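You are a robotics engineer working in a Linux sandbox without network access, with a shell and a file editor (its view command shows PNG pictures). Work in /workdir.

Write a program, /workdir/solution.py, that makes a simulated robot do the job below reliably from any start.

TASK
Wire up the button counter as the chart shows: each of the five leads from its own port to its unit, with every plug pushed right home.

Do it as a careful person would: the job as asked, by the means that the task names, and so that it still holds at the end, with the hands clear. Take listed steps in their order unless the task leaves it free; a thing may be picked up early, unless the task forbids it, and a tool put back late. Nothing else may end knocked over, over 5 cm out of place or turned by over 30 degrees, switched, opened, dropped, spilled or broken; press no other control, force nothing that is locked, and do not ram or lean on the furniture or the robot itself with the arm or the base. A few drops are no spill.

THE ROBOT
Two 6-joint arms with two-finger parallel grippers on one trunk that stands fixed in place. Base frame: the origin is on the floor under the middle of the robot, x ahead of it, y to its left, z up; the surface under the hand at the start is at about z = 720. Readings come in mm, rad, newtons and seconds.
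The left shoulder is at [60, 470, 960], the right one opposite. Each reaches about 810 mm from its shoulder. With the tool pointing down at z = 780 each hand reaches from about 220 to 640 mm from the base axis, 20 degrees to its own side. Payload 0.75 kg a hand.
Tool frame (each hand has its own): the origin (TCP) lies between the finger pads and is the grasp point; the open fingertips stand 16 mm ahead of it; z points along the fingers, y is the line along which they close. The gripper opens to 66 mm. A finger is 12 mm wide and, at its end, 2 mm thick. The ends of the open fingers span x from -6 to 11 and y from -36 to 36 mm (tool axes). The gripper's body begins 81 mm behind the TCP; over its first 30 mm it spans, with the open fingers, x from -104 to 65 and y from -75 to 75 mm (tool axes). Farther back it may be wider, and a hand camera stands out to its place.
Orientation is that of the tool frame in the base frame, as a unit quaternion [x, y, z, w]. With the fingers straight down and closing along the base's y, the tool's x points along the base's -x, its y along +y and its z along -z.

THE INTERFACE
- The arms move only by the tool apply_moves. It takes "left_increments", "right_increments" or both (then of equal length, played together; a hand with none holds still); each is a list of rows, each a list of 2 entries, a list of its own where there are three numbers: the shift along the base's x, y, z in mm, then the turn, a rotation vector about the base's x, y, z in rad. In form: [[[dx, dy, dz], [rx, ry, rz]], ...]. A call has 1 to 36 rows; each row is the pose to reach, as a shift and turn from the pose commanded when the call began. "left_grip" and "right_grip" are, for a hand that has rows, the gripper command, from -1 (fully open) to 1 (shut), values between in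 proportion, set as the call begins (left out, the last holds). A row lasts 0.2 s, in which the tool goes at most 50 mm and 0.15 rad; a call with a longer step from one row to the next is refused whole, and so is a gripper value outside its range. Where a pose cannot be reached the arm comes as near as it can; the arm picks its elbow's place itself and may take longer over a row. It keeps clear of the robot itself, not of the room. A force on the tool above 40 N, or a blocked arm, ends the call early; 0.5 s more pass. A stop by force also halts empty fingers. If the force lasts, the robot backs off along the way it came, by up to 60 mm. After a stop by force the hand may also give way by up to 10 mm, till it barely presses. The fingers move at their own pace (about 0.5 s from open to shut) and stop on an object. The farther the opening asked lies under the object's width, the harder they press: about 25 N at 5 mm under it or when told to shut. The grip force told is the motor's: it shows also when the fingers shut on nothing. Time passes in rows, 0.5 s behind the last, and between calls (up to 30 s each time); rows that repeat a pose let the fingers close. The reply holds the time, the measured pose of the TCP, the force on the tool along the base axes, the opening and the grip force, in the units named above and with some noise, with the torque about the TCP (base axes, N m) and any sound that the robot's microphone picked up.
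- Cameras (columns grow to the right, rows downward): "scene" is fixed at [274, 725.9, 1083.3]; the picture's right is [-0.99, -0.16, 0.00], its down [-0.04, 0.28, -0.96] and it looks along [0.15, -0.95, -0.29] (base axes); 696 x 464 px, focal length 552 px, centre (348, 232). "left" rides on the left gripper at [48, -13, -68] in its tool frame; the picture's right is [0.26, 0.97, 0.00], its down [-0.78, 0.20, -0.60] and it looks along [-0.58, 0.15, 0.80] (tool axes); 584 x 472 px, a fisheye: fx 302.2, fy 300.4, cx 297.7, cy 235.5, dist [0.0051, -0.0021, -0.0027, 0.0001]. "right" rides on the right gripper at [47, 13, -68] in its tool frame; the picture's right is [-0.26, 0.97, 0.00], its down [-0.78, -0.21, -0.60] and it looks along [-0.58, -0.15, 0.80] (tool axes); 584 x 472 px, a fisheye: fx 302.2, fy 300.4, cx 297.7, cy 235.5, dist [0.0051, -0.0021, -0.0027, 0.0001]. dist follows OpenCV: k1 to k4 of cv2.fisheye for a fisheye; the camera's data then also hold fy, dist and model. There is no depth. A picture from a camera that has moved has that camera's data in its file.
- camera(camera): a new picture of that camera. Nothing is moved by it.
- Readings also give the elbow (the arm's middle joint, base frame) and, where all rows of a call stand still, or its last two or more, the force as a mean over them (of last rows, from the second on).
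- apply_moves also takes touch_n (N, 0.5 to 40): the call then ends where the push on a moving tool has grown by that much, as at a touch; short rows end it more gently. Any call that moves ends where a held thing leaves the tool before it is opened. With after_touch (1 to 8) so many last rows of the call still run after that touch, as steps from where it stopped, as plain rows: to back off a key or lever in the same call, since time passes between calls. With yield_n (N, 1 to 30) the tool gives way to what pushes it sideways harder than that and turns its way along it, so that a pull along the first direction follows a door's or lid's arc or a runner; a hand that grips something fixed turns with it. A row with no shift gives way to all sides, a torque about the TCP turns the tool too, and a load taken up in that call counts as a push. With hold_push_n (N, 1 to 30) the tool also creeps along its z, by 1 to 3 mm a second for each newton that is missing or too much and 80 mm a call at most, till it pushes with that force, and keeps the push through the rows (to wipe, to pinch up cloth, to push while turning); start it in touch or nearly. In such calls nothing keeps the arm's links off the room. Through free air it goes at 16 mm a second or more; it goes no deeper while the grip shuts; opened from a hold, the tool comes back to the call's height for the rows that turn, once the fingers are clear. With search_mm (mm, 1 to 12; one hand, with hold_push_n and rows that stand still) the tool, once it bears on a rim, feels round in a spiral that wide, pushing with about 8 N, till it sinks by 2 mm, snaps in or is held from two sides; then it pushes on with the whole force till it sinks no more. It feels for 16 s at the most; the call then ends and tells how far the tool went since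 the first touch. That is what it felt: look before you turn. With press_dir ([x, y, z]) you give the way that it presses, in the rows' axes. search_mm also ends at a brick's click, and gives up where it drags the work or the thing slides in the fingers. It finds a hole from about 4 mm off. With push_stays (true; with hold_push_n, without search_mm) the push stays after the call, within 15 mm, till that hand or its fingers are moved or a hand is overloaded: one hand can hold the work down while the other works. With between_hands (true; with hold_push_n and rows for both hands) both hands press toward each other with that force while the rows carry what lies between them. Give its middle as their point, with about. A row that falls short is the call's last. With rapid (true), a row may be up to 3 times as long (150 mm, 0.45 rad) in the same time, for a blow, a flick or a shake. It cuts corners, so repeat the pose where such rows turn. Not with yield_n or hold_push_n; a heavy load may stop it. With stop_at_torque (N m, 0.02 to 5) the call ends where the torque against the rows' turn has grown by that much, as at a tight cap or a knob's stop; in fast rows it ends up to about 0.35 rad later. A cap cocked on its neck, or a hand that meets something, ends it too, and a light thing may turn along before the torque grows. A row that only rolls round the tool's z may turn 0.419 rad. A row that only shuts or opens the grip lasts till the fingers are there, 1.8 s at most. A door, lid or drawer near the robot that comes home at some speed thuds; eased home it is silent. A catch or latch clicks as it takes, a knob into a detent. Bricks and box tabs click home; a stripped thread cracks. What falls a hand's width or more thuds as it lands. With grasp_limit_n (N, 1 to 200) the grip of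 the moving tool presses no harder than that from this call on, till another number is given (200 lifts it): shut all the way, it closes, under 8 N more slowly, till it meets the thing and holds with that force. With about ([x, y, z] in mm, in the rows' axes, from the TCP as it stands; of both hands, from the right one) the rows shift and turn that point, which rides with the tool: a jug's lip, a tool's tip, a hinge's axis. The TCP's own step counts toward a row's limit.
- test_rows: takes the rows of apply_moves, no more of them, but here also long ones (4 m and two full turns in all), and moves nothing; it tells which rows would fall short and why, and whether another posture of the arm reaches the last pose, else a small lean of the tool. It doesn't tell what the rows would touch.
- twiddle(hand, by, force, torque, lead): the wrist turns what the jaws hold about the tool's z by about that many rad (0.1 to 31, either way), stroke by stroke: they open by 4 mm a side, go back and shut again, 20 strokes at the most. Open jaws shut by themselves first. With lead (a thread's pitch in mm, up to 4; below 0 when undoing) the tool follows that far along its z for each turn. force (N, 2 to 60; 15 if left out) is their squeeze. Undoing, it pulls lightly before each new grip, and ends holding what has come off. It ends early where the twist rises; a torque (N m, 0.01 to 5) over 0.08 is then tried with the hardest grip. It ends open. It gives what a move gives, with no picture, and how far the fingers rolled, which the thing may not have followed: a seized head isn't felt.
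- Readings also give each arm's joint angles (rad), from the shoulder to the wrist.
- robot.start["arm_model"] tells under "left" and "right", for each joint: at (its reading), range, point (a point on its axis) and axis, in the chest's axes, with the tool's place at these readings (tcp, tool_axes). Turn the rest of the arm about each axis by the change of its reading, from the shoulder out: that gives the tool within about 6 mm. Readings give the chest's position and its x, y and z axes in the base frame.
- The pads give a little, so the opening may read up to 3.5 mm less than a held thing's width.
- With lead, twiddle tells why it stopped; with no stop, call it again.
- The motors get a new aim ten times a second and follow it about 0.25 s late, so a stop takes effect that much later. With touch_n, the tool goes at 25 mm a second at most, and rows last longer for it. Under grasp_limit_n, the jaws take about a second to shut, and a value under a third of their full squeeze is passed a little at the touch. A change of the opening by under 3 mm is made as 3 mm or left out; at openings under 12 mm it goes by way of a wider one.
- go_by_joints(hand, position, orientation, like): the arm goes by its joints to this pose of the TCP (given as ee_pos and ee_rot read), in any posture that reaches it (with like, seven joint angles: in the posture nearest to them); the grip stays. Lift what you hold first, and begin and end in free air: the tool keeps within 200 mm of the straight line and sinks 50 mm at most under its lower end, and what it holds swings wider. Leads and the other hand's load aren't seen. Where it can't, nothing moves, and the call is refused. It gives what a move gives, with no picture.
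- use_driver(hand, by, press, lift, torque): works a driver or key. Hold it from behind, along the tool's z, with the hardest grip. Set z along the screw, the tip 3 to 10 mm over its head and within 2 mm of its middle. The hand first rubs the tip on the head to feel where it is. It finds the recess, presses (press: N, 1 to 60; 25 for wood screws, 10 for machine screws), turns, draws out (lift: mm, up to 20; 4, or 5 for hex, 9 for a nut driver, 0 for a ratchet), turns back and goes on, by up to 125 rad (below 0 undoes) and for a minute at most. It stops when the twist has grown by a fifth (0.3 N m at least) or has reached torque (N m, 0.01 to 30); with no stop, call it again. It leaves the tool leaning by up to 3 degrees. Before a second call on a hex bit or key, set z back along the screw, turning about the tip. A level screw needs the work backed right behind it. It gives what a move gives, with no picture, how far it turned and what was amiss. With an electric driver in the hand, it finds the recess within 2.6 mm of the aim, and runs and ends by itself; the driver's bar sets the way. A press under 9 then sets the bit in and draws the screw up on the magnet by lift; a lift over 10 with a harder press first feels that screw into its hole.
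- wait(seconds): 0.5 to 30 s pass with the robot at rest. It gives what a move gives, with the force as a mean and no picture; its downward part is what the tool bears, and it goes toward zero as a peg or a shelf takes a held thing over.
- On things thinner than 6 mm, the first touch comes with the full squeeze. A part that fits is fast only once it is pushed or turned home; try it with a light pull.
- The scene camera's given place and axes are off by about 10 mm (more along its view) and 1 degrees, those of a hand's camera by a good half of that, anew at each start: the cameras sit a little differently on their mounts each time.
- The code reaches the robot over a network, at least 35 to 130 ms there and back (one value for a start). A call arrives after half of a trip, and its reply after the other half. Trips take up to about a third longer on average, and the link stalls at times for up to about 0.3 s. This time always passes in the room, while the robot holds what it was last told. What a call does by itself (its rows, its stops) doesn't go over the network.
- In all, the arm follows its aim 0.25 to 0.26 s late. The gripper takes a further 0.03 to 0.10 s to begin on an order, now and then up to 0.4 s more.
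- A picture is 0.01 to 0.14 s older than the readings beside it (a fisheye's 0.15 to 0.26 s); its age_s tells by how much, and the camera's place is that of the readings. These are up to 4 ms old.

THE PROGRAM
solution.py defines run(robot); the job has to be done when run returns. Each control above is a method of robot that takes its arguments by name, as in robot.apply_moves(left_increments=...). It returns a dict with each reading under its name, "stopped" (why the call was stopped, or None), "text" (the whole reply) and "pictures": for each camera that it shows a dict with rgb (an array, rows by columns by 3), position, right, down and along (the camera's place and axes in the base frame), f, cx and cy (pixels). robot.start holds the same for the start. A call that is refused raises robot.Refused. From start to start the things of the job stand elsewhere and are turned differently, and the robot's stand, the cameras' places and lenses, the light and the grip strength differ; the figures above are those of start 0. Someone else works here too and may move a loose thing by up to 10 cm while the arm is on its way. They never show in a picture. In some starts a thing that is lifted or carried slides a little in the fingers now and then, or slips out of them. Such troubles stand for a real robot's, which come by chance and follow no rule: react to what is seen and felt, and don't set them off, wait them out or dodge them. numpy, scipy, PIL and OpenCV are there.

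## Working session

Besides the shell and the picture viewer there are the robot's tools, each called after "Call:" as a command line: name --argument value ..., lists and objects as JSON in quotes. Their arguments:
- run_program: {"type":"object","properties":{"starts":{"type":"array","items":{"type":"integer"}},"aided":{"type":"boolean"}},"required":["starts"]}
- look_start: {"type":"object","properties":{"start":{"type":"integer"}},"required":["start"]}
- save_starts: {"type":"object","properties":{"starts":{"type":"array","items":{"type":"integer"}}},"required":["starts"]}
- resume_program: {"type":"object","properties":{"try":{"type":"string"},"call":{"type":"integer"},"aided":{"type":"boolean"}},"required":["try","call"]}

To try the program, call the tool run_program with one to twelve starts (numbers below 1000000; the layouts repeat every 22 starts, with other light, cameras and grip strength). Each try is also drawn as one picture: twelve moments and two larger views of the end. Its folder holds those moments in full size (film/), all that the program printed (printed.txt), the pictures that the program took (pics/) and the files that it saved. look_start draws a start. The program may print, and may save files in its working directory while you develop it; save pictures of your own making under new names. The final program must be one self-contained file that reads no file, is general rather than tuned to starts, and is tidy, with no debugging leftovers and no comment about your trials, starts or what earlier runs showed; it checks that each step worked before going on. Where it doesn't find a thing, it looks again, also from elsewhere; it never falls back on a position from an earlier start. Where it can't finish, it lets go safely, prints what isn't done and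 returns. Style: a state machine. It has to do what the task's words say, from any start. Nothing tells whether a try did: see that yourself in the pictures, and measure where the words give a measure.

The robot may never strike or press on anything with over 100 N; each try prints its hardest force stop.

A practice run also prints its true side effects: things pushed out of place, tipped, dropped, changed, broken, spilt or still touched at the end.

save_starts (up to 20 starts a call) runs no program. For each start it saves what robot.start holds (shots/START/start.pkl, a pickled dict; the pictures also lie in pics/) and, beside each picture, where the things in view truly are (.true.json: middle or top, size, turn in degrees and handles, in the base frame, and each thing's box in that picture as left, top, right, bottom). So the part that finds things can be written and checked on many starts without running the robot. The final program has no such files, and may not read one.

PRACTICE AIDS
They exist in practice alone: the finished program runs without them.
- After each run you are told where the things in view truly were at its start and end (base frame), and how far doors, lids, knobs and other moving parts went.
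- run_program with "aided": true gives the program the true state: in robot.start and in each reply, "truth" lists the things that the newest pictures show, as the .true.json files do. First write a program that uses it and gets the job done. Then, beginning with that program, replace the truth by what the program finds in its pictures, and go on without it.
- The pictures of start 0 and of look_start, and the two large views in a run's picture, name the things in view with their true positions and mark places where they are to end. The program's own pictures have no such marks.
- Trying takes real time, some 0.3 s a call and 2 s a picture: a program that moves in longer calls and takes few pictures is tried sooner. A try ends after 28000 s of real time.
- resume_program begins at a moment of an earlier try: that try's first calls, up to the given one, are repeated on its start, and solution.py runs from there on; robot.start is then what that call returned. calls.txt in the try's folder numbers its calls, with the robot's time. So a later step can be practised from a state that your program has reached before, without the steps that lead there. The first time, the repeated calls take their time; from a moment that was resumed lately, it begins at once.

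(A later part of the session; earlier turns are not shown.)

Call:
run_program --starts '[440,441,442,443,444,445,446,447,448,449,450]'

```text
start 440: the program ran to its end; ended at 737 s after 482 calls; force stops 0; side effects: none; picture: runs/071_start440/film.png
truly, at the start (base frame, mm): blue lead middle [433.0, -66.0, 726.0]; blue plug middle [368.0, 107.0, 726.0], turned 52.0 degrees; blue plug middle [509.0, -228.0, 730.0], turned 171.0 degrees; red lead middle [358.0, -56.0, 723.0]; red plug middle [401.0, 214.0, 726.0], turned -2.0 degrees; red plug middle [318.0, -327.0, 728.0], turned 174.0 degrees; black lead middle [318.0, -223.0, 722.0]; black plug middle [293.0, 79.0, 726.0], turned 5.0 degrees; black plug middle [343.0, -526.0, 726.0], turned -175.0 degrees; green lead middle [442.0, -233.0, 723.0]; green plug middle [456.0, 8.0, 726.0], turned -16.0 degrees; green plug middle [449.0, -476.0, 726.0], turned -174.0 degrees; yellow lead middle [502.0, -287.0, 722.0]; yellow plug middle [513.0, -111.0, 726.0], turned -4.0 degrees; yellow plug middle [490.0, -462.0, 726.0], turned 176.0 degrees; new sieve middle [387.0, 390.0, 733.0], turned -90.0 degrees
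truly, at the end (base frame, mm): blue lead middle [480.0, -15.0, 754.0]; blue plug middle [533.0, 94.0, 766.0], turned 93.0 degrees; blue plug middle [533.0, -20.0, 766.0], turned -89.0 degrees; red lead middle [429.0, 65.0, 739.0]; red plug middle [541.0, 245.0, 766.0], turned -90.0 degrees; red plug middle [541.0, -60.0, 766.0], turned -90.0 degrees; black lead middle [469.0, -240.0, 751.0]; black plug middle [531.0, -100.0, 765.0], turned -90.0 degrees; black plug middle [531.0, -475.0, 766.0], turned -91.0 degrees; green lead middle [450.0, -210.0, 740.0]; green plug middle [530.0, -140.0, 766.0], turned -90.0 degrees; green plug middle [530.0, -368.0, 765.0], turned -90.0 degrees; yellow lead middle [472.0, -167.0, 757.0]; yellow plug middle [533.0, -180.0, 766.0], turned -91.0 degrees; yellow plug middle [533.0, -267.0, 766.0], turned -92.0 degrees; new sieve middle [387.0, 390.0, 733.0], turned -90.0 degrees
All five leads are plugged in.

start 441: the program ran to its end; ended at 731 s after 475 calls; force stops 0; side effects: none; picture: runs/071_start441/film.png
truly, at the start (base frame, mm): blue lead middle [460.0, 15.0, 722.0]; blue plug middle [507.0, 194.0, 726.0], turned -6.0 degrees; blue plug middle [417.0, -164.0, 726.0], turned 178.0 degrees; red lead middle [472.0, 60.0, 723.0]; red plug middle [466.0, 332.0, 726.0], turned -3.0 degrees; red plug middle [453.0, -209.0, 726.0], turned 171.0 degrees; black lead middle [359.0, -104.0, 722.0]; black plug middle [411.0, 195.0, 726.0], turned -10.0 degrees; black plug middle [306.0, -404.0, 726.0], turned 170.0 degrees; green lead middle [381.0, -212.0, 723.0]; green plug middle [370.0, 31.0, 727.0], turned 6.0 degrees; green plug middle [383.0, -455.0, 726.0], turned -180.0 degrees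; yellow lead middle [479.0, -223.0, 724.0]; yellow plug middle [455.0, -49.0, 726.0], turned 10.0 degrees; yellow plug middle [499.0, -398.0, 726.0], turned -173.0 degrees; new sieve middle [387.0, 390.0, 733.0], turned -90.0 degrees
truly, at the end (base frame, mm): blue lead middle [436.0, 36.0, 743.0]; blue plug middle [533.0, 95.0, 766.0], turned -90.0 degrees; blue plug middle [533.0, -20.0, 766.0], turned -90.0 degrees; red lead middle [460.0, 42.0, 751.0]; red plug middle [541.0, 245.0, 766.0], turned -89.0 degrees; red plug middle [541.0, -60.0, 766.0], turned -90.0 degrees; black lead middle [403.0, -295.0, 735.0]; black plug middle [531.0, -100.0, 766.0], turned -90.0 degrees; black plug middle [530.0, -475.0, 766.0], turned -91.0 degrees; green lead middle [434.0, -230.0, 739.0]; green plug middle [530.0, -141.0, 766.0], turned -87.0 degrees; green plug middle [530.0, -368.0, 766.0], turned -90.0 degrees; yellow lead middle [465.0, -181.0, 744.0]; yellow plug middle [533.0, -180.0, 766.0], turned -91.0 degrees; yellow plug middle [533.0, -268.0, 766.0], turned -91.0 degrees; new sieve middle [387.0, 390.0, 733.0], turned -90.0 degrees
All five leads are plugged in.

start 442: the program ran to its end; ended at 1061 s after 675 calls; force stops 0; side effects: none; picture: runs/071_start442/film.png
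truly, at the start (base frame, mm): blue lead middle [474.0, 24.0, 723.0]; blue plug middle [481.0, 210.0, 726.0], turned 3.0 degrees; blue plug middle [447.0, -159.0, 729.0], turned 171.0 degrees; red lead middle [414.0, 7.0, 723.0]; red plug middle [386.0, 280.0, 726.0], turned 5.0 degrees; red plug middle [463.0, -261.0, 726.0], turned -162.0 degrees; black lead middle [323.0, -254.0, 722.0]; black plug middle [283.0, 47.0, 726.0], turned 8.0 degrees; black plug middle [364.0, -555.0, 726.0], turned -172.0 degrees; green lead middle [441.0, -126.0, 722.0]; green plug middle [445.0, 117.0, 726.0], turned -4.0 degrees; green plug middle [426.0, -368.0, 726.0], turned 175.0 degrees; yellow lead middle [514.0, -250.0, 722.0]; yellow plug middle [509.0, -74.0, 726.0], turned 1.0 degrees; yellow plug middle [518.0, -426.0, 726.0], turned -179.0 degrees
truly, at the end (base frame, mm): blue lead middle [435.0, 43.0, 746.0]; blue plug middle [533.0, 95.0, 766.0], turned -90.0 degrees; blue plug middle [533.0, -20.0, 767.0], turned -89.0 degrees; red lead middle [440.0, 58.0, 741.0]; red plug middle [541.0, 245.0, 766.0], turned 121.0 degrees; red plug middle [541.0, -60.0, 766.0], turned -90.0 degrees; black lead middle [418.0, -276.0, 736.0]; black plug middle [531.0, -100.0, 766.0], turned -91.0 degrees; black plug middle [530.0, -475.0, 766.0], turned -90.0 degrees; green lead middle [461.0, -198.0, 745.0]; green plug middle [530.0, -140.0, 767.0], turned -91.0 degrees; green plug middle [530.0, -368.0, 766.0], turned -90.0 degrees; yellow lead middle [438.0, -228.0, 745.0]; yellow plug middle [533.0, -180.0, 766.0], turned -90.0 degrees; yellow plug middle [533.0, -268.0, 766.0], turned -90.0 degrees; new sieve middle [387.0, 390.0, 733.0], turned -90.0 degrees
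All five leads are plugged in.

start 443: the program ran to its end; ended at 718 s after 469 calls; force stops 0; side effects: none; picture: runs/071_start443/film.png
truly, at the start (base frame, mm): blue lead middle [423.0, -44.0, 722.0]; blue plug middle [422.0, 142.0, 726.0], turned 0.0 degrees; blue plug middle [424.0, -230.0, 726.0], turned -180.0 degrees; red lead middle [345.0, -2.0, 722.0]; red plug middle [323.0, 271.0, 726.0], turned 5.0 degrees; red plug middle [367.0, -276.0, 726.0], turned -175.0 degrees; black lead middle [307.0, -248.0, 722.0]; black plug middle [292.0, 55.0, 726.0], turned 3.0 degrees; black plug middle [323.0, -551.0, 726.0], turned -177.0 degrees; green lead middle [405.0, -291.0, 722.0]; green plug middle [375.0, -49.0, 726.0], turned 7.0 degrees; green plug middle [435.0, -532.0, 726.0], turned -173.0 degrees; yellow lead middle [497.0, -290.0, 722.0]; yellow plug middle [499.0, -114.0, 726.0], turned -1.0 degrees; yellow plug middle [495.0, -466.0, 726.0], turned 179.0 degrees; new sieve middle [387.0, 390.0, 733.0], turned -90.0 degrees
truly, at the end (base frame, mm): blue lead middle [434.0, 39.0, 748.0]; blue plug middle [533.0, 95.0, 766.0], turned -90.0 degrees; blue plug middle [533.0, -21.0, 766.0], turned -89.0 degrees; red lead middle [454.0, 43.0, 757.0]; red plug middle [541.0, 245.0, 766.0], turned -89.0 degrees; red plug middle [541.0, -60.0, 766.0], turned -90.0 degrees; black lead middle [457.0, -245.0, 756.0]; black plug middle [531.0, -100.0, 766.0], turned -90.0 degrees; black plug middle [531.0, -475.0, 766.0], turned -91.0 degrees; green lead middle [414.0, -247.0, 741.0]; green plug middle [530.0, -140.0, 765.0], turned -91.0 degrees; green plug middle [530.0, -368.0, 766.0], turned -90.0 degrees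; yellow lead middle [438.0, -223.0, 747.0]; yellow plug middle [533.0, -180.0, 766.0], turned -90.0 degrees; yellow plug middle [533.0, -268.0, 766.0], turned -90.0 degrees; new sieve middle [387.0, 390.0, 733.0], turned -90.0 degrees
All five leads are plugged in.

start 444: the program ran to its end; ended at 972 s after 626 calls; force stops 2, the hardest at 47 N; side effects: none; picture: runs/071_start444/film.png
truly, at the start (base frame, mm): blue lead middle [432.0, 71.0, 722.0]; blue plug middle [424.0, 256.0, 726.0], turned 0.0 degrees; blue plug middle [446.0, -115.0, 726.0], turned -176.0 degrees; red lead middle [391.0, -28.0, 722.0]; red plug middle [391.0, 244.0, 726.0], turned 5.0 degrees; red plug middle [425.0, -295.0, 726.0], turned -160.0 degrees; black lead middle [351.0, -190.0, 722.0]; black plug middle [289.0, 107.0, 726.0], turned 12.0 degrees; black plug middle [413.0, -488.0, 726.0], turned -168.0 degrees; green lead middle [439.0, -153.0, 726.0]; green plug middle [411.0, 85.0, 729.0], turned 20.0 degrees; green plug middle [447.0, -394.0, 726.0], turned -175.0 degrees; yellow lead middle [517.0, -250.0, 722.0]; yellow plug middle [517.0, -74.0, 726.0], turned 0.0 degrees; yellow plug middle [517.0, -426.0, 726.0], turned -180.0 degrees; new sieve middle [387.0, 390.0, 733.0], turned -90.0 degrees
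truly, at the end (base frame, mm): blue lead middle [493.0, -21.0, 761.0]; blue plug middle [533.0, 95.0, 766.0], turned -90.0 degrees; blue plug middle [533.0, -20.0, 766.0], turned -90.0 degrees; red lead middle [415.0, 90.0, 740.0]; red plug middle [541.0, 245.0, 766.0], turned -90.0 degrees; red plug middle [541.0, -60.0, 766.0], turned -90.0 degrees; black lead middle [420.0, -317.0, 744.0]; black plug middle [530.0, -99.0, 765.0], turned -92.0 degrees; black plug middle [531.0, -475.0, 766.0], turned -90.0 degrees; green lead middle [413.0, -255.0, 740.0]; green plug middle [530.0, -140.0, 766.0], turned -90.0 degrees; green plug middle [530.0, -368.0, 766.0], turned -90.0 degrees; yellow lead middle [441.0, -213.0, 746.0]; yellow plug middle [533.0, -180.0, 766.0], turned -90.0 degrees; yellow plug middle [533.0, -268.0, 766.0], turned -90.0 degrees; new sieve middle [387.0, 390.0, 733.0], turned -90.0 degrees
All five leads are plugged in.

start 445: the program ran to its end; ended at 648 s after 413 calls; force stops 0; side effects: none; picture: runs/071_start445/film.png
truly, at the start (base frame, mm): blue lead middle [406.0, 168.0, 722.0]; blue plug middle [417.0, 354.0, 726.0], turned -4.0 degrees; blue plug middle [394.0, -17.0, 726.0], turned 176.0 degrees; red lead middle [301.0, -24.0, 722.0]; red plug middle [282.0, 249.0, 726.0], turned 4.0 degrees; red plug middle [320.0, -297.0, 726.0], turned -176.0 degrees; black lead middle [355.0, -30.0, 722.0]; black plug middle [344.0, 273.0, 726.0], turned 2.0 degrees; black plug middle [366.0, -334.0, 726.0], turned -178.0 degrees; green lead middle [413.0, -156.0, 722.0]; green plug middle [433.0, 87.0, 726.0], turned -9.0 degrees; green plug middle [399.0, -399.0, 726.0], turned 176.0 degrees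; yellow lead middle [439.0, -247.0, 722.0]; yellow plug middle [438.0, -71.0, 726.0], turned 2.0 degrees; yellow plug middle [440.0, -423.0, 726.0], turned -179.0 degrees; new sieve middle [337.0, 440.0, 733.0], turned -90.0 degrees
truly, at the end (base frame, mm): blue lead middle [413.0, 42.0, 751.0]; blue plug middle [483.0, 145.0, 766.0], turned -89.0 degrees; blue plug middle [483.0, 30.0, 766.0], turned -89.0 degrees; red lead middle [388.0, 108.0, 738.0]; red plug middle [491.0, 295.0, 766.0], turned -90.0 degrees; red plug middle [491.0, -10.0, 766.0], turned -89.0 degrees; black lead middle [369.0, -211.0, 737.0]; black plug middle [481.0, -50.0, 766.0], turned -89.0 degrees; black plug middle [481.0, -425.0, 766.0], turned 93.0 degrees; green lead middle [393.0, -158.0, 740.0]; green plug middle [480.0, -90.0, 766.0], turned -90.0 degrees; green plug middle [480.0, -318.0, 766.0], turned -90.0 degrees; yellow lead middle [388.0, -175.0, 745.0]; yellow plug middle [483.0, -130.0, 766.0], turned -90.0 degrees; yellow plug middle [483.0, -218.0, 766.0], turned -90.0 degrees; new sieve middle [337.0, 440.0, 733.0], turned -90.0 degrees
All five leads are plugged in.

start 446: the program ran to its end; ended at 1213 s after 731 calls; force stops 0; side effects: none; picture: runs/071_start446/film.png
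truly, at the start (base frame, mm): blue lead middle [457.0, -119.0, 722.0]; blue plug middle [476.0, 66.0, 726.0], turned -8.0 degrees; blue plug middle [453.0, -304.0, 726.0], turned -180.0 degrees; red lead middle [420.0, -199.0, 722.0]; red plug middle [409.0, 75.0, 726.0], turned 2.0 degrees; red plug middle [432.0, -472.0, 726.0], turned -178.0 degrees; black lead middle [350.0, -139.0, 722.0]; black plug middle [378.0, 163.0, 726.0], turned -5.0 degrees; black plug middle [322.0, -442.0, 726.0], turned 175.0 degrees; green lead middle [367.0, -292.0, 722.0]; green plug middle [386.0, -50.0, 726.0], turned -5.0 degrees; green plug middle [347.0, -535.0, 726.0], turned 175.0 degrees; yellow lead middle [488.0, -340.0, 722.0]; yellow plug middle [488.0, -164.0, 726.0], turned 0.0 degrees; yellow plug middle [489.0, -516.0, 726.0], turned -180.0 degrees; new sieve middle [387.0, 340.0, 733.0], turned -90.0 degrees
truly, at the end (base frame, mm): blue lead middle [477.0, -54.0, 749.0]; blue plug middle [533.0, 45.0, 766.0], turned 90.0 degrees; blue plug middle [533.0, -70.0, 766.0], turned -89.0 degrees; red lead middle [441.0, 4.0, 741.0]; red plug middle [541.0, 195.0, 766.0], turned 90.0 degrees; red plug middle [541.0, -110.0, 766.0], turned -90.0 degrees; black lead middle [414.0, -318.0, 738.0]; black plug middle [531.0, -150.0, 766.0], turned -91.0 degrees; black plug middle [531.0, -525.0, 766.0], turned -90.0 degrees; green lead middle [466.0, -250.0, 755.0]; green plug middle [530.0, -189.0, 766.0], turned -92.0 degrees; green plug middle [530.0, -417.0, 766.0], turned -91.0 degrees; yellow lead middle [480.0, -214.0, 759.0]; yellow plug middle [533.0, -230.0, 766.0], turned -91.0 degrees; yellow plug middle [533.0, -317.0, 766.0], turned -92.0 degrees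; new sieve middle [387.0, 340.0, 733.0], turned -90.0 degrees
All five leads are plugged in.

start 447: the program ran to its end; ended at 993 s after 653 calls; force stops 0; side effects: none; picture: runs/071_start447/film.png
truly, at the start (base frame, mm): blue lead middle [447.0, 65.0, 722.0]; blue plug middle [451.0, 251.0, 726.0], turned -1.0 degrees; blue plug middle [443.0, -121.0, 726.0], turned 178.0 degrees; red lead middle [423.0, -22.0, 723.0]; red plug middle [416.0, 251.0, 726.0], turned 3.0 degrees; red plug middle [408.0, -295.0, 726.0], turned 177.0 degrees; black lead middle [427.0, -228.0, 722.0]; black plug middle [398.0, 73.0, 726.0], turned 5.0 degrees; black plug middle [444.0, -530.0, 726.0], turned -176.0 degrees; green lead middle [465.0, -183.0, 723.0]; green plug middle [507.0, 56.0, 726.0], turned -7.0 degrees; green plug middle [423.0, -422.0, 726.0], turned 166.0 degrees; yellow lead middle [501.0, -230.0, 723.0]; yellow plug middle [475.0, -56.0, 727.0], turned 14.0 degrees; yellow plug middle [516.0, -405.0, 726.0], turned -174.0 degrees; new sieve middle [387.0, 390.0, 733.0], turned -90.0 degrees
truly, at the end (base frame, mm): blue lead middle [460.0, 1.0, 745.0]; blue plug middle [533.0, 95.0, 766.0], turned -90.0 degrees; blue plug middle [533.0, -20.0, 766.0], turned -90.0 degrees; red lead middle [464.0, 46.0, 742.0]; red plug middle [541.0, 245.0, 766.0], turned -90.0 degrees; red plug middle [541.0, -60.0, 766.0], turned -90.0 degrees; black lead middle [474.0, -227.0, 737.0]; black plug middle [531.0, -100.0, 766.0], turned -91.0 degrees; black plug middle [531.0, -475.0, 766.0], turned -90.0 degrees; green lead middle [467.0, -192.0, 740.0]; green plug middle [530.0, -140.0, 766.0], turned -90.0 degrees; green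 plug middle [530.0, -368.0, 766.0], turned -90.0 degrees; yellow lead middle [473.0, -176.0, 756.0]; yellow plug middle [533.0, -180.0, 766.0], turned -90.0 degrees; yellow plug middle [533.0, -268.0, 766.0], turned -91.0 degrees; new sieve middle [387.0, 390.0, 733.0], turned -90.0 degrees
All five leads are plugged in.

start 448: the program ran to its end; ended at 942 s after 619 calls; force stops 0; side effects: none; picture: runs/071_start448/film.png
truly, at the start (base frame, mm): blue lead middle [415.0, 68.0, 722.0]; blue plug middle [395.0, 253.0, 726.0], turned 6.0 degrees; blue plug middle [436.0, -117.0, 726.0], turned -174.0 degrees; red lead middle [328.0, 12.0, 722.0]; red plug middle [300.0, 283.0, 726.0], turned 1.0 degrees; red plug middle [325.0, -259.0, 726.0], turned 172.0 degrees; black lead middle [285.0, -124.0, 723.0]; black plug middle [317.0, 168.0, 728.0], turned -26.0 degrees; black plug middle [296.0, -425.0, 726.0], turned 179.0 degrees; green lead middle [401.0, -145.0, 723.0]; green plug middle [463.0, 89.0, 726.0], turned -24.0 degrees; green plug middle [372.0, -386.0, 726.0], turned 175.0 degrees; yellow lead middle [497.0, -276.0, 722.0]; yellow plug middle [504.0, -99.0, 726.0], turned -2.0 degrees; yellow plug middle [491.0, -451.0, 726.0], turned 178.0 degrees; new sieve middle [387.0, 390.0, 733.0], turned -90.0 degrees
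truly, at the end (base frame, mm): blue lead middle [436.0, 43.0, 744.0]; blue plug middle [533.0, 95.0, 766.0], turned -90.0 degrees; blue plug middle [533.0, -20.0, 766.0], turned -90.0 degrees; red lead middle [433.0, 84.0, 738.0]; red plug middle [541.0, 245.0, 766.0], turned -90.0 degrees; red plug middle [541.0, -60.0, 766.0], turned -90.0 degrees; black lead middle [448.0, -232.0, 736.0]; black plug middle [531.0, -100.0, 765.0], turned -90.0 degrees; black plug middle [531.0, -475.0, 766.0], turned -90.0 degrees; green lead middle [429.0, -219.0, 741.0]; green plug middle [530.0, -140.0, 766.0], turned -90.0 degrees; green plug middle [530.0, -368.0, 766.0], turned -90.0 degrees; yellow lead middle [438.0, -222.0, 747.0]; yellow plug middle [533.0, -180.0, 766.0], turned -90.0 degrees; yellow plug middle [533.0, -268.0, 766.0], turned -90.0 degrees; new sieve middle [387.0, 390.0, 733.0], turned -90.0 degrees
All five leads are plugged in.

start 449: the program ran to its end; ended at 750 s after 488 calls; force stops 0; side effects: none; picture: runs/071_start449/film.png
truly, at the start (base frame, mm): blue lead middle [406.0, 164.0, 722.0]; blue plug middle [432.0, 348.0, 726.0], turned -8.0 degrees; blue plug middle [379.0, -20.0, 726.0], turned 172.0 degrees; red lead middle [290.0, -35.0, 722.0]; red plug middle [295.0, 239.0, 726.0], turned -1.0 degrees; red plug middle [285.0, -309.0, 726.0], turned 179.0 degrees; black lead middle [342.0, -112.0, 722.0]; black plug middle [367.0, 191.0, 726.0], turned -5.0 degrees; black plug middle [317.0, -415.0, 726.0], turned 175.0 degrees; green lead middle [418.0, -40.0, 722.0]; green plug middle [458.0, 200.0, 726.0], turned -10.0 degrees; green plug middle [377.0, -281.0, 726.0], turned 170.0 degrees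; yellow lead middle [445.0, -100.0, 722.0]; yellow plug middle [465.0, 75.0, 726.0], turned -7.0 degrees; yellow plug middle [425.0, -275.0, 726.0], turned 173.0 degrees
truly, at the end (base frame, mm): blue lead middle [412.0, 42.0, 751.0]; blue plug middle [483.0, 144.0, 766.0], turned -89.0 degrees; blue plug middle [483.0, 30.0, 766.0], turned -89.0 degrees; red lead middle [385.0, 113.0, 738.0]; red plug middle [491.0, 295.0, 766.0], turned -90.0 degrees; red plug middle [491.0, -10.0, 766.0], turned -90.0 degrees; black lead middle [363.0, -216.0, 736.0]; black plug middle [480.0, -50.0, 767.0], turned -91.0 degrees; black plug middle [481.0, -425.0, 766.0], turned -90.0 degrees; green lead middle [368.0, -216.0, 737.0]; green plug middle [480.0, -90.0, 765.0], turned -90.0 degrees; green plug middle [480.0, -318.0, 766.0], turned -90.0 degrees; yellow lead middle [388.0, -170.0, 745.0]; yellow plug middle [483.0, -130.0, 766.0], turned -90.0 degrees; yellow plug middle [483.0, -218.0, 766.0], turned -90.0 degrees; new sieve middle [337.0, 440.0, 733.0], turned -90.0 degrees
All five leads are plugged in.

start 450: the program ran to its end; ended at 1451 s after 957 calls; force stops 2, the hardest at 47 N; side effects: none; picture: runs/071_start450/film.png
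truly, at the start (base frame, mm): blue lead middle [395.0, 4.0, 722.0]; blue plug middle [412.0, 190.0, 726.0], turned -5.0 degrees; blue plug middle [377.0, -181.0, 726.0], turned 175.0 degrees; red lead middle [268.0, 30.0, 723.0]; red plug middle [235.0, 302.0, 726.0], turned 8.0 degrees; red plug middle [276.0, -242.0, 726.0], turned 171.0 degrees; black lead middle [299.0, -180.0, 724.0]; black plug middle [274.0, 120.0, 726.0], turned 9.0 degrees; black plug middle [341.0, -480.0, 726.0], turned -173.0 degrees; green lead middle [323.0, -82.0, 722.0]; green plug middle [357.0, 158.0, 726.0], turned -7.0 degrees; green plug middle [291.0, -323.0, 726.0], turned 179.0 degrees; yellow lead middle [407.0, -203.0, 722.0]; yellow plug middle [442.0, -31.0, 726.0], turned -12.0 degrees; yellow plug middle [371.0, -375.0, 726.0], turned 168.0 degrees; new sieve middle [337.0, 440.0, 733.0], turned -90.0 degrees
truly, at the end (base frame, mm): blue lead middle [412.0, 37.0, 764.0]; blue plug middle [483.0, 145.0, 766.0], turned -90.0 degrees; blue plug middle [483.0, 30.0, 766.0], turned -90.0 degrees; red lead middle [390.0, 104.0, 750.0]; red plug middle [491.0, 295.0, 766.0], turned -90.0 degrees; red plug middle [491.0, -10.0, 766.0], turned -90.0 degrees; black lead middle [377.0, -202.0, 737.0]; black plug middle [481.0, -50.0, 766.0], turned 118.0 degrees; black plug middle [481.0, -425.0, 766.0], turned -90.0 degrees; green lead middle [421.0, -158.0, 764.0]; green plug middle [480.0, -317.0, 767.0], turned 87.0 degrees; green plug middle [480.0, -90.0, 766.0], turned -90.0 degrees; yellow lead middle [386.0, -171.0, 752.0]; yellow plug middle [483.0, -130.0, 766.0], turned -90.0 degrees; yellow plug middle [483.0, -218.0, 766.0], turned -90.0 degrees; new sieve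 middle [337.0, 440.0, 733.0], turned -90.0 degrees
All five leads are plugged in.
```

View /workdir/runs/071_start450/film.png

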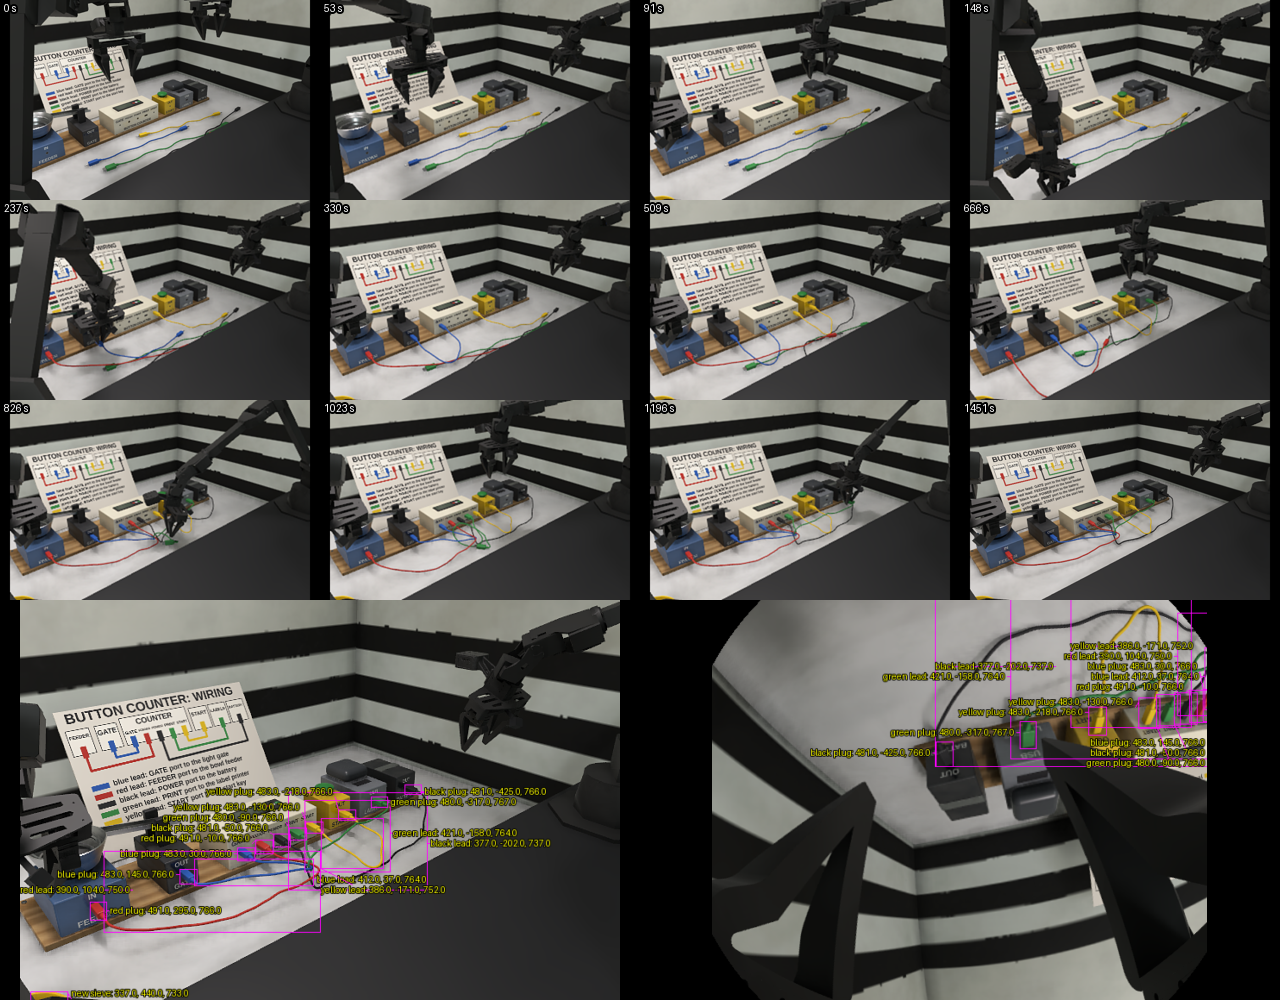

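```bash
cd /workdir; ls runs/071_start450; head -5 runs/071_start450/calls.txt; wc -l runs/071_start450/calls.txt; cat devrun.py | head -60; cat exp.py | head -60
```

```text
calls.txt
film
film.png
pics
printed.txt
solution.py
1 2.6 s apply_moves
2 5.8 s apply_moves
3 5.8 s camera
4 14.2 s apply_moves
5 14.2 s camera
957 runs/071_start450/calls.txt
"""logging proxy for experiments"""
import pickle, numpy as np, builtins, time, traceback
np.set_printoptions(precision=2,suppress=True,linewidth=220)
def log(*a,**k):
    with open('log.txt','a') as f: builtins.print(*a,file=f,**k)
class Proxy:
    def __init__(s,r): s.r=r; s.start=r.start; s.Refused=r.Refused; s.n=0; s.truth={}; s.out=open('log.pkl','wb'); pickle.dump(('start',{},r.start),s.out); s.last=r.start; s.note(r.start)
    def note(s,rep):
        if rep.get('truth'): s.truth=rep['truth']
    def __getattr__(s,name):
        f=getattr(s.r,name)
        def call(**k):
            s.n+=1; rep=f(**k); s.note(rep); pickle.dump((name,k,rep),s.out)
            if name!='camera': s.last=rep
            return rep
        return call
    def extra(s): return [x for x in s.last['text'].split('\n') if not x.startswith(('left','right','chest','time'))]
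    def save(s): s.out.close()
def load_log(run):
    L=[]
    with open(f'/workdir/runs/{run}/log.pkl','rb') as f:
        try:
            while True: L.append(pickle.load(f))
        except EOFError: pass
    return L[0] if isinstance(L[0],list) else L
class Replay:
    """feeds a saved log back to the program"""
    class Refused(Exception): pass
    def __init__(s,run): s.L=load_log(run); s.start=s.L[0][2]; s.n=0
    def __getattr__(s,name):
        def call(**k):
            s.n+=1; assert s.L[s.n][0]==name,(s.n,name,s.L[s.n][0]); return s.L[s.n][2]
        return call
from core import *
from devrun import *
PORTS={'blue':(194.8,80),'red':(344,40),'black':(0,-374.2),'green':(-40,-267.6),'yellow':(-80,-167.8)}
LEN={'blue':(56,14),'yellow':(56,14),'red':(72,30),'black':(52,10),'green':(51,9)}
TOUR={'right':[(-110,-40,60,0,42),(-90,-60,40,75,25),(-90,-150,60,5,35),(-80,-40,40,-45,25),(-70,-10,20,10,35),(-70,-270,60,-10,25)],
      'left':[(-110,130,60,-15,42),(-90,110,40,-75,25),(-80,200,70,-5,38),(-80,110,40,30,30),(-70,100,20,-10,38),(-70,300,60,-10,35)]}
def show(p): return np.r_[p[:3,3],Rotation.from_matrix(p[:3,:3]).as_euler('ZYX',degrees=True)].round(1)
def park(a): a.move(hand_pose(-220,70+a.sign*400,170,0,5),pace=44)
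def tour(rig):
    park(rig.arms[1])
    for a in rig.arms:
        for p in TOUR[a.side]:
            T=hand_pose(*p); a.move(T,pace=44); e=untwist(inv(T)@a.pose)
            pic=a.look(); c0=a.camera(pic); n=rig.sight(pic); d=untwist(inv(c0)@a.camera(pic))
            log(a.side,p,'strain %.2f'%a.strain(T),'err',e[:3].round(1),n,d[:3].round(1),np.degrees(d[3:]).round(1))
        park(a)
    b=rig.board[:3,3]; O=np.array([496.7+50*round((b[0]-497)/50),50*round(b[1]/50),765.5]); log('board',b,heading(rig.board),O)
    return O
def plugs(truth,O,c):
    out=[]
    for t in truth:
        if t['name']==c+' plug':
            L,pin=LEN[c]; out.append(shift(*(np.array(t['centre'])-O))@turn(t['yaw']+90,90-t['tilt'])@shift(L/2-pin))
    return out
def grip(lean,roll=0,back=17,deep=11): return shift(-back)@turn(0,0,roll)@turn(0,180-lean)@shift(0,0,-deep)
K=np.array([75,200,200,60,80,40.])
def push(a,pose,point,F,rows=3):
    q=a.posture(pose)[0]; _,ax,pt=a.linkage.forward(q)
    tau=np.cross(ax,apply(a.rig.board,point)-pt)@a.rig.board[:3,0]*F/1000
    way=np.sign(a.posture(shift(2)@pose)[0]-q)
    lag=tau/K+0.85*a.PLAY*way
    t=np.linspace(0,1,rows+1)[1:,None].tolist()+[[1]]
    return a._run(a.angles+(q-a.angles)*t,a.lag+(lag-a.lag)*t)
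def near(r,O,c,at): return min(plugs(r.truth,O,c),key=lambda p:np.linalg.norm(p[:3,3]-at[:3,3]))
def low(lean,clear): # depth along the tool at which the tips clear the table by so much
    l=np.radians(lean); return (17.7*np.cos(l)+8.98*np.sin(l)-6+clear)/np.cos(l)
def fetch(r,rig,O,a,c,guess,lean=24,back=15):
    a.move(hand_pose(guess[0]-80,guess[1],200,0,5),pace=44,opening=66); a.look()
    ps=plugs(r.truth,O,c); ps=[p for p in ps if p[2,3]<-25]
    P=min(ps,key=lambda p:np.linalg.norm(p[:2,3]-guess)); log('==',c,show(P))
    P=shift(P[0,3],P[1,3],LYING)@turn(heading(P)); T=P@grip(lean,back=back,deep=low(lean,0.7)); log('strain',a.strain(T))
    a.move(shift(z=50)@T,opening=40); rig.sight(a.look())
    a.move(shift(z=20)@T,opening=28); a.look(); a.move(shift(z=10)@T); a.move(T); log('down',(a.pose[:3,3]-T[:3,3]),a.force,r.extra())
    a.stay(2,opening=0); log('shut',a.width,a.squeeze,(a.pose[:3,3]-T[:3,3]),a.force); a.look()
    H=inv(a.pose)@P; H[1,3]=0; G=inv(H)
    a.move(shift(z=60)@T); a.look(); log('held',show(inv(a.pose@inv(G))@near(r,O,c,a.pose)))
    return G
```

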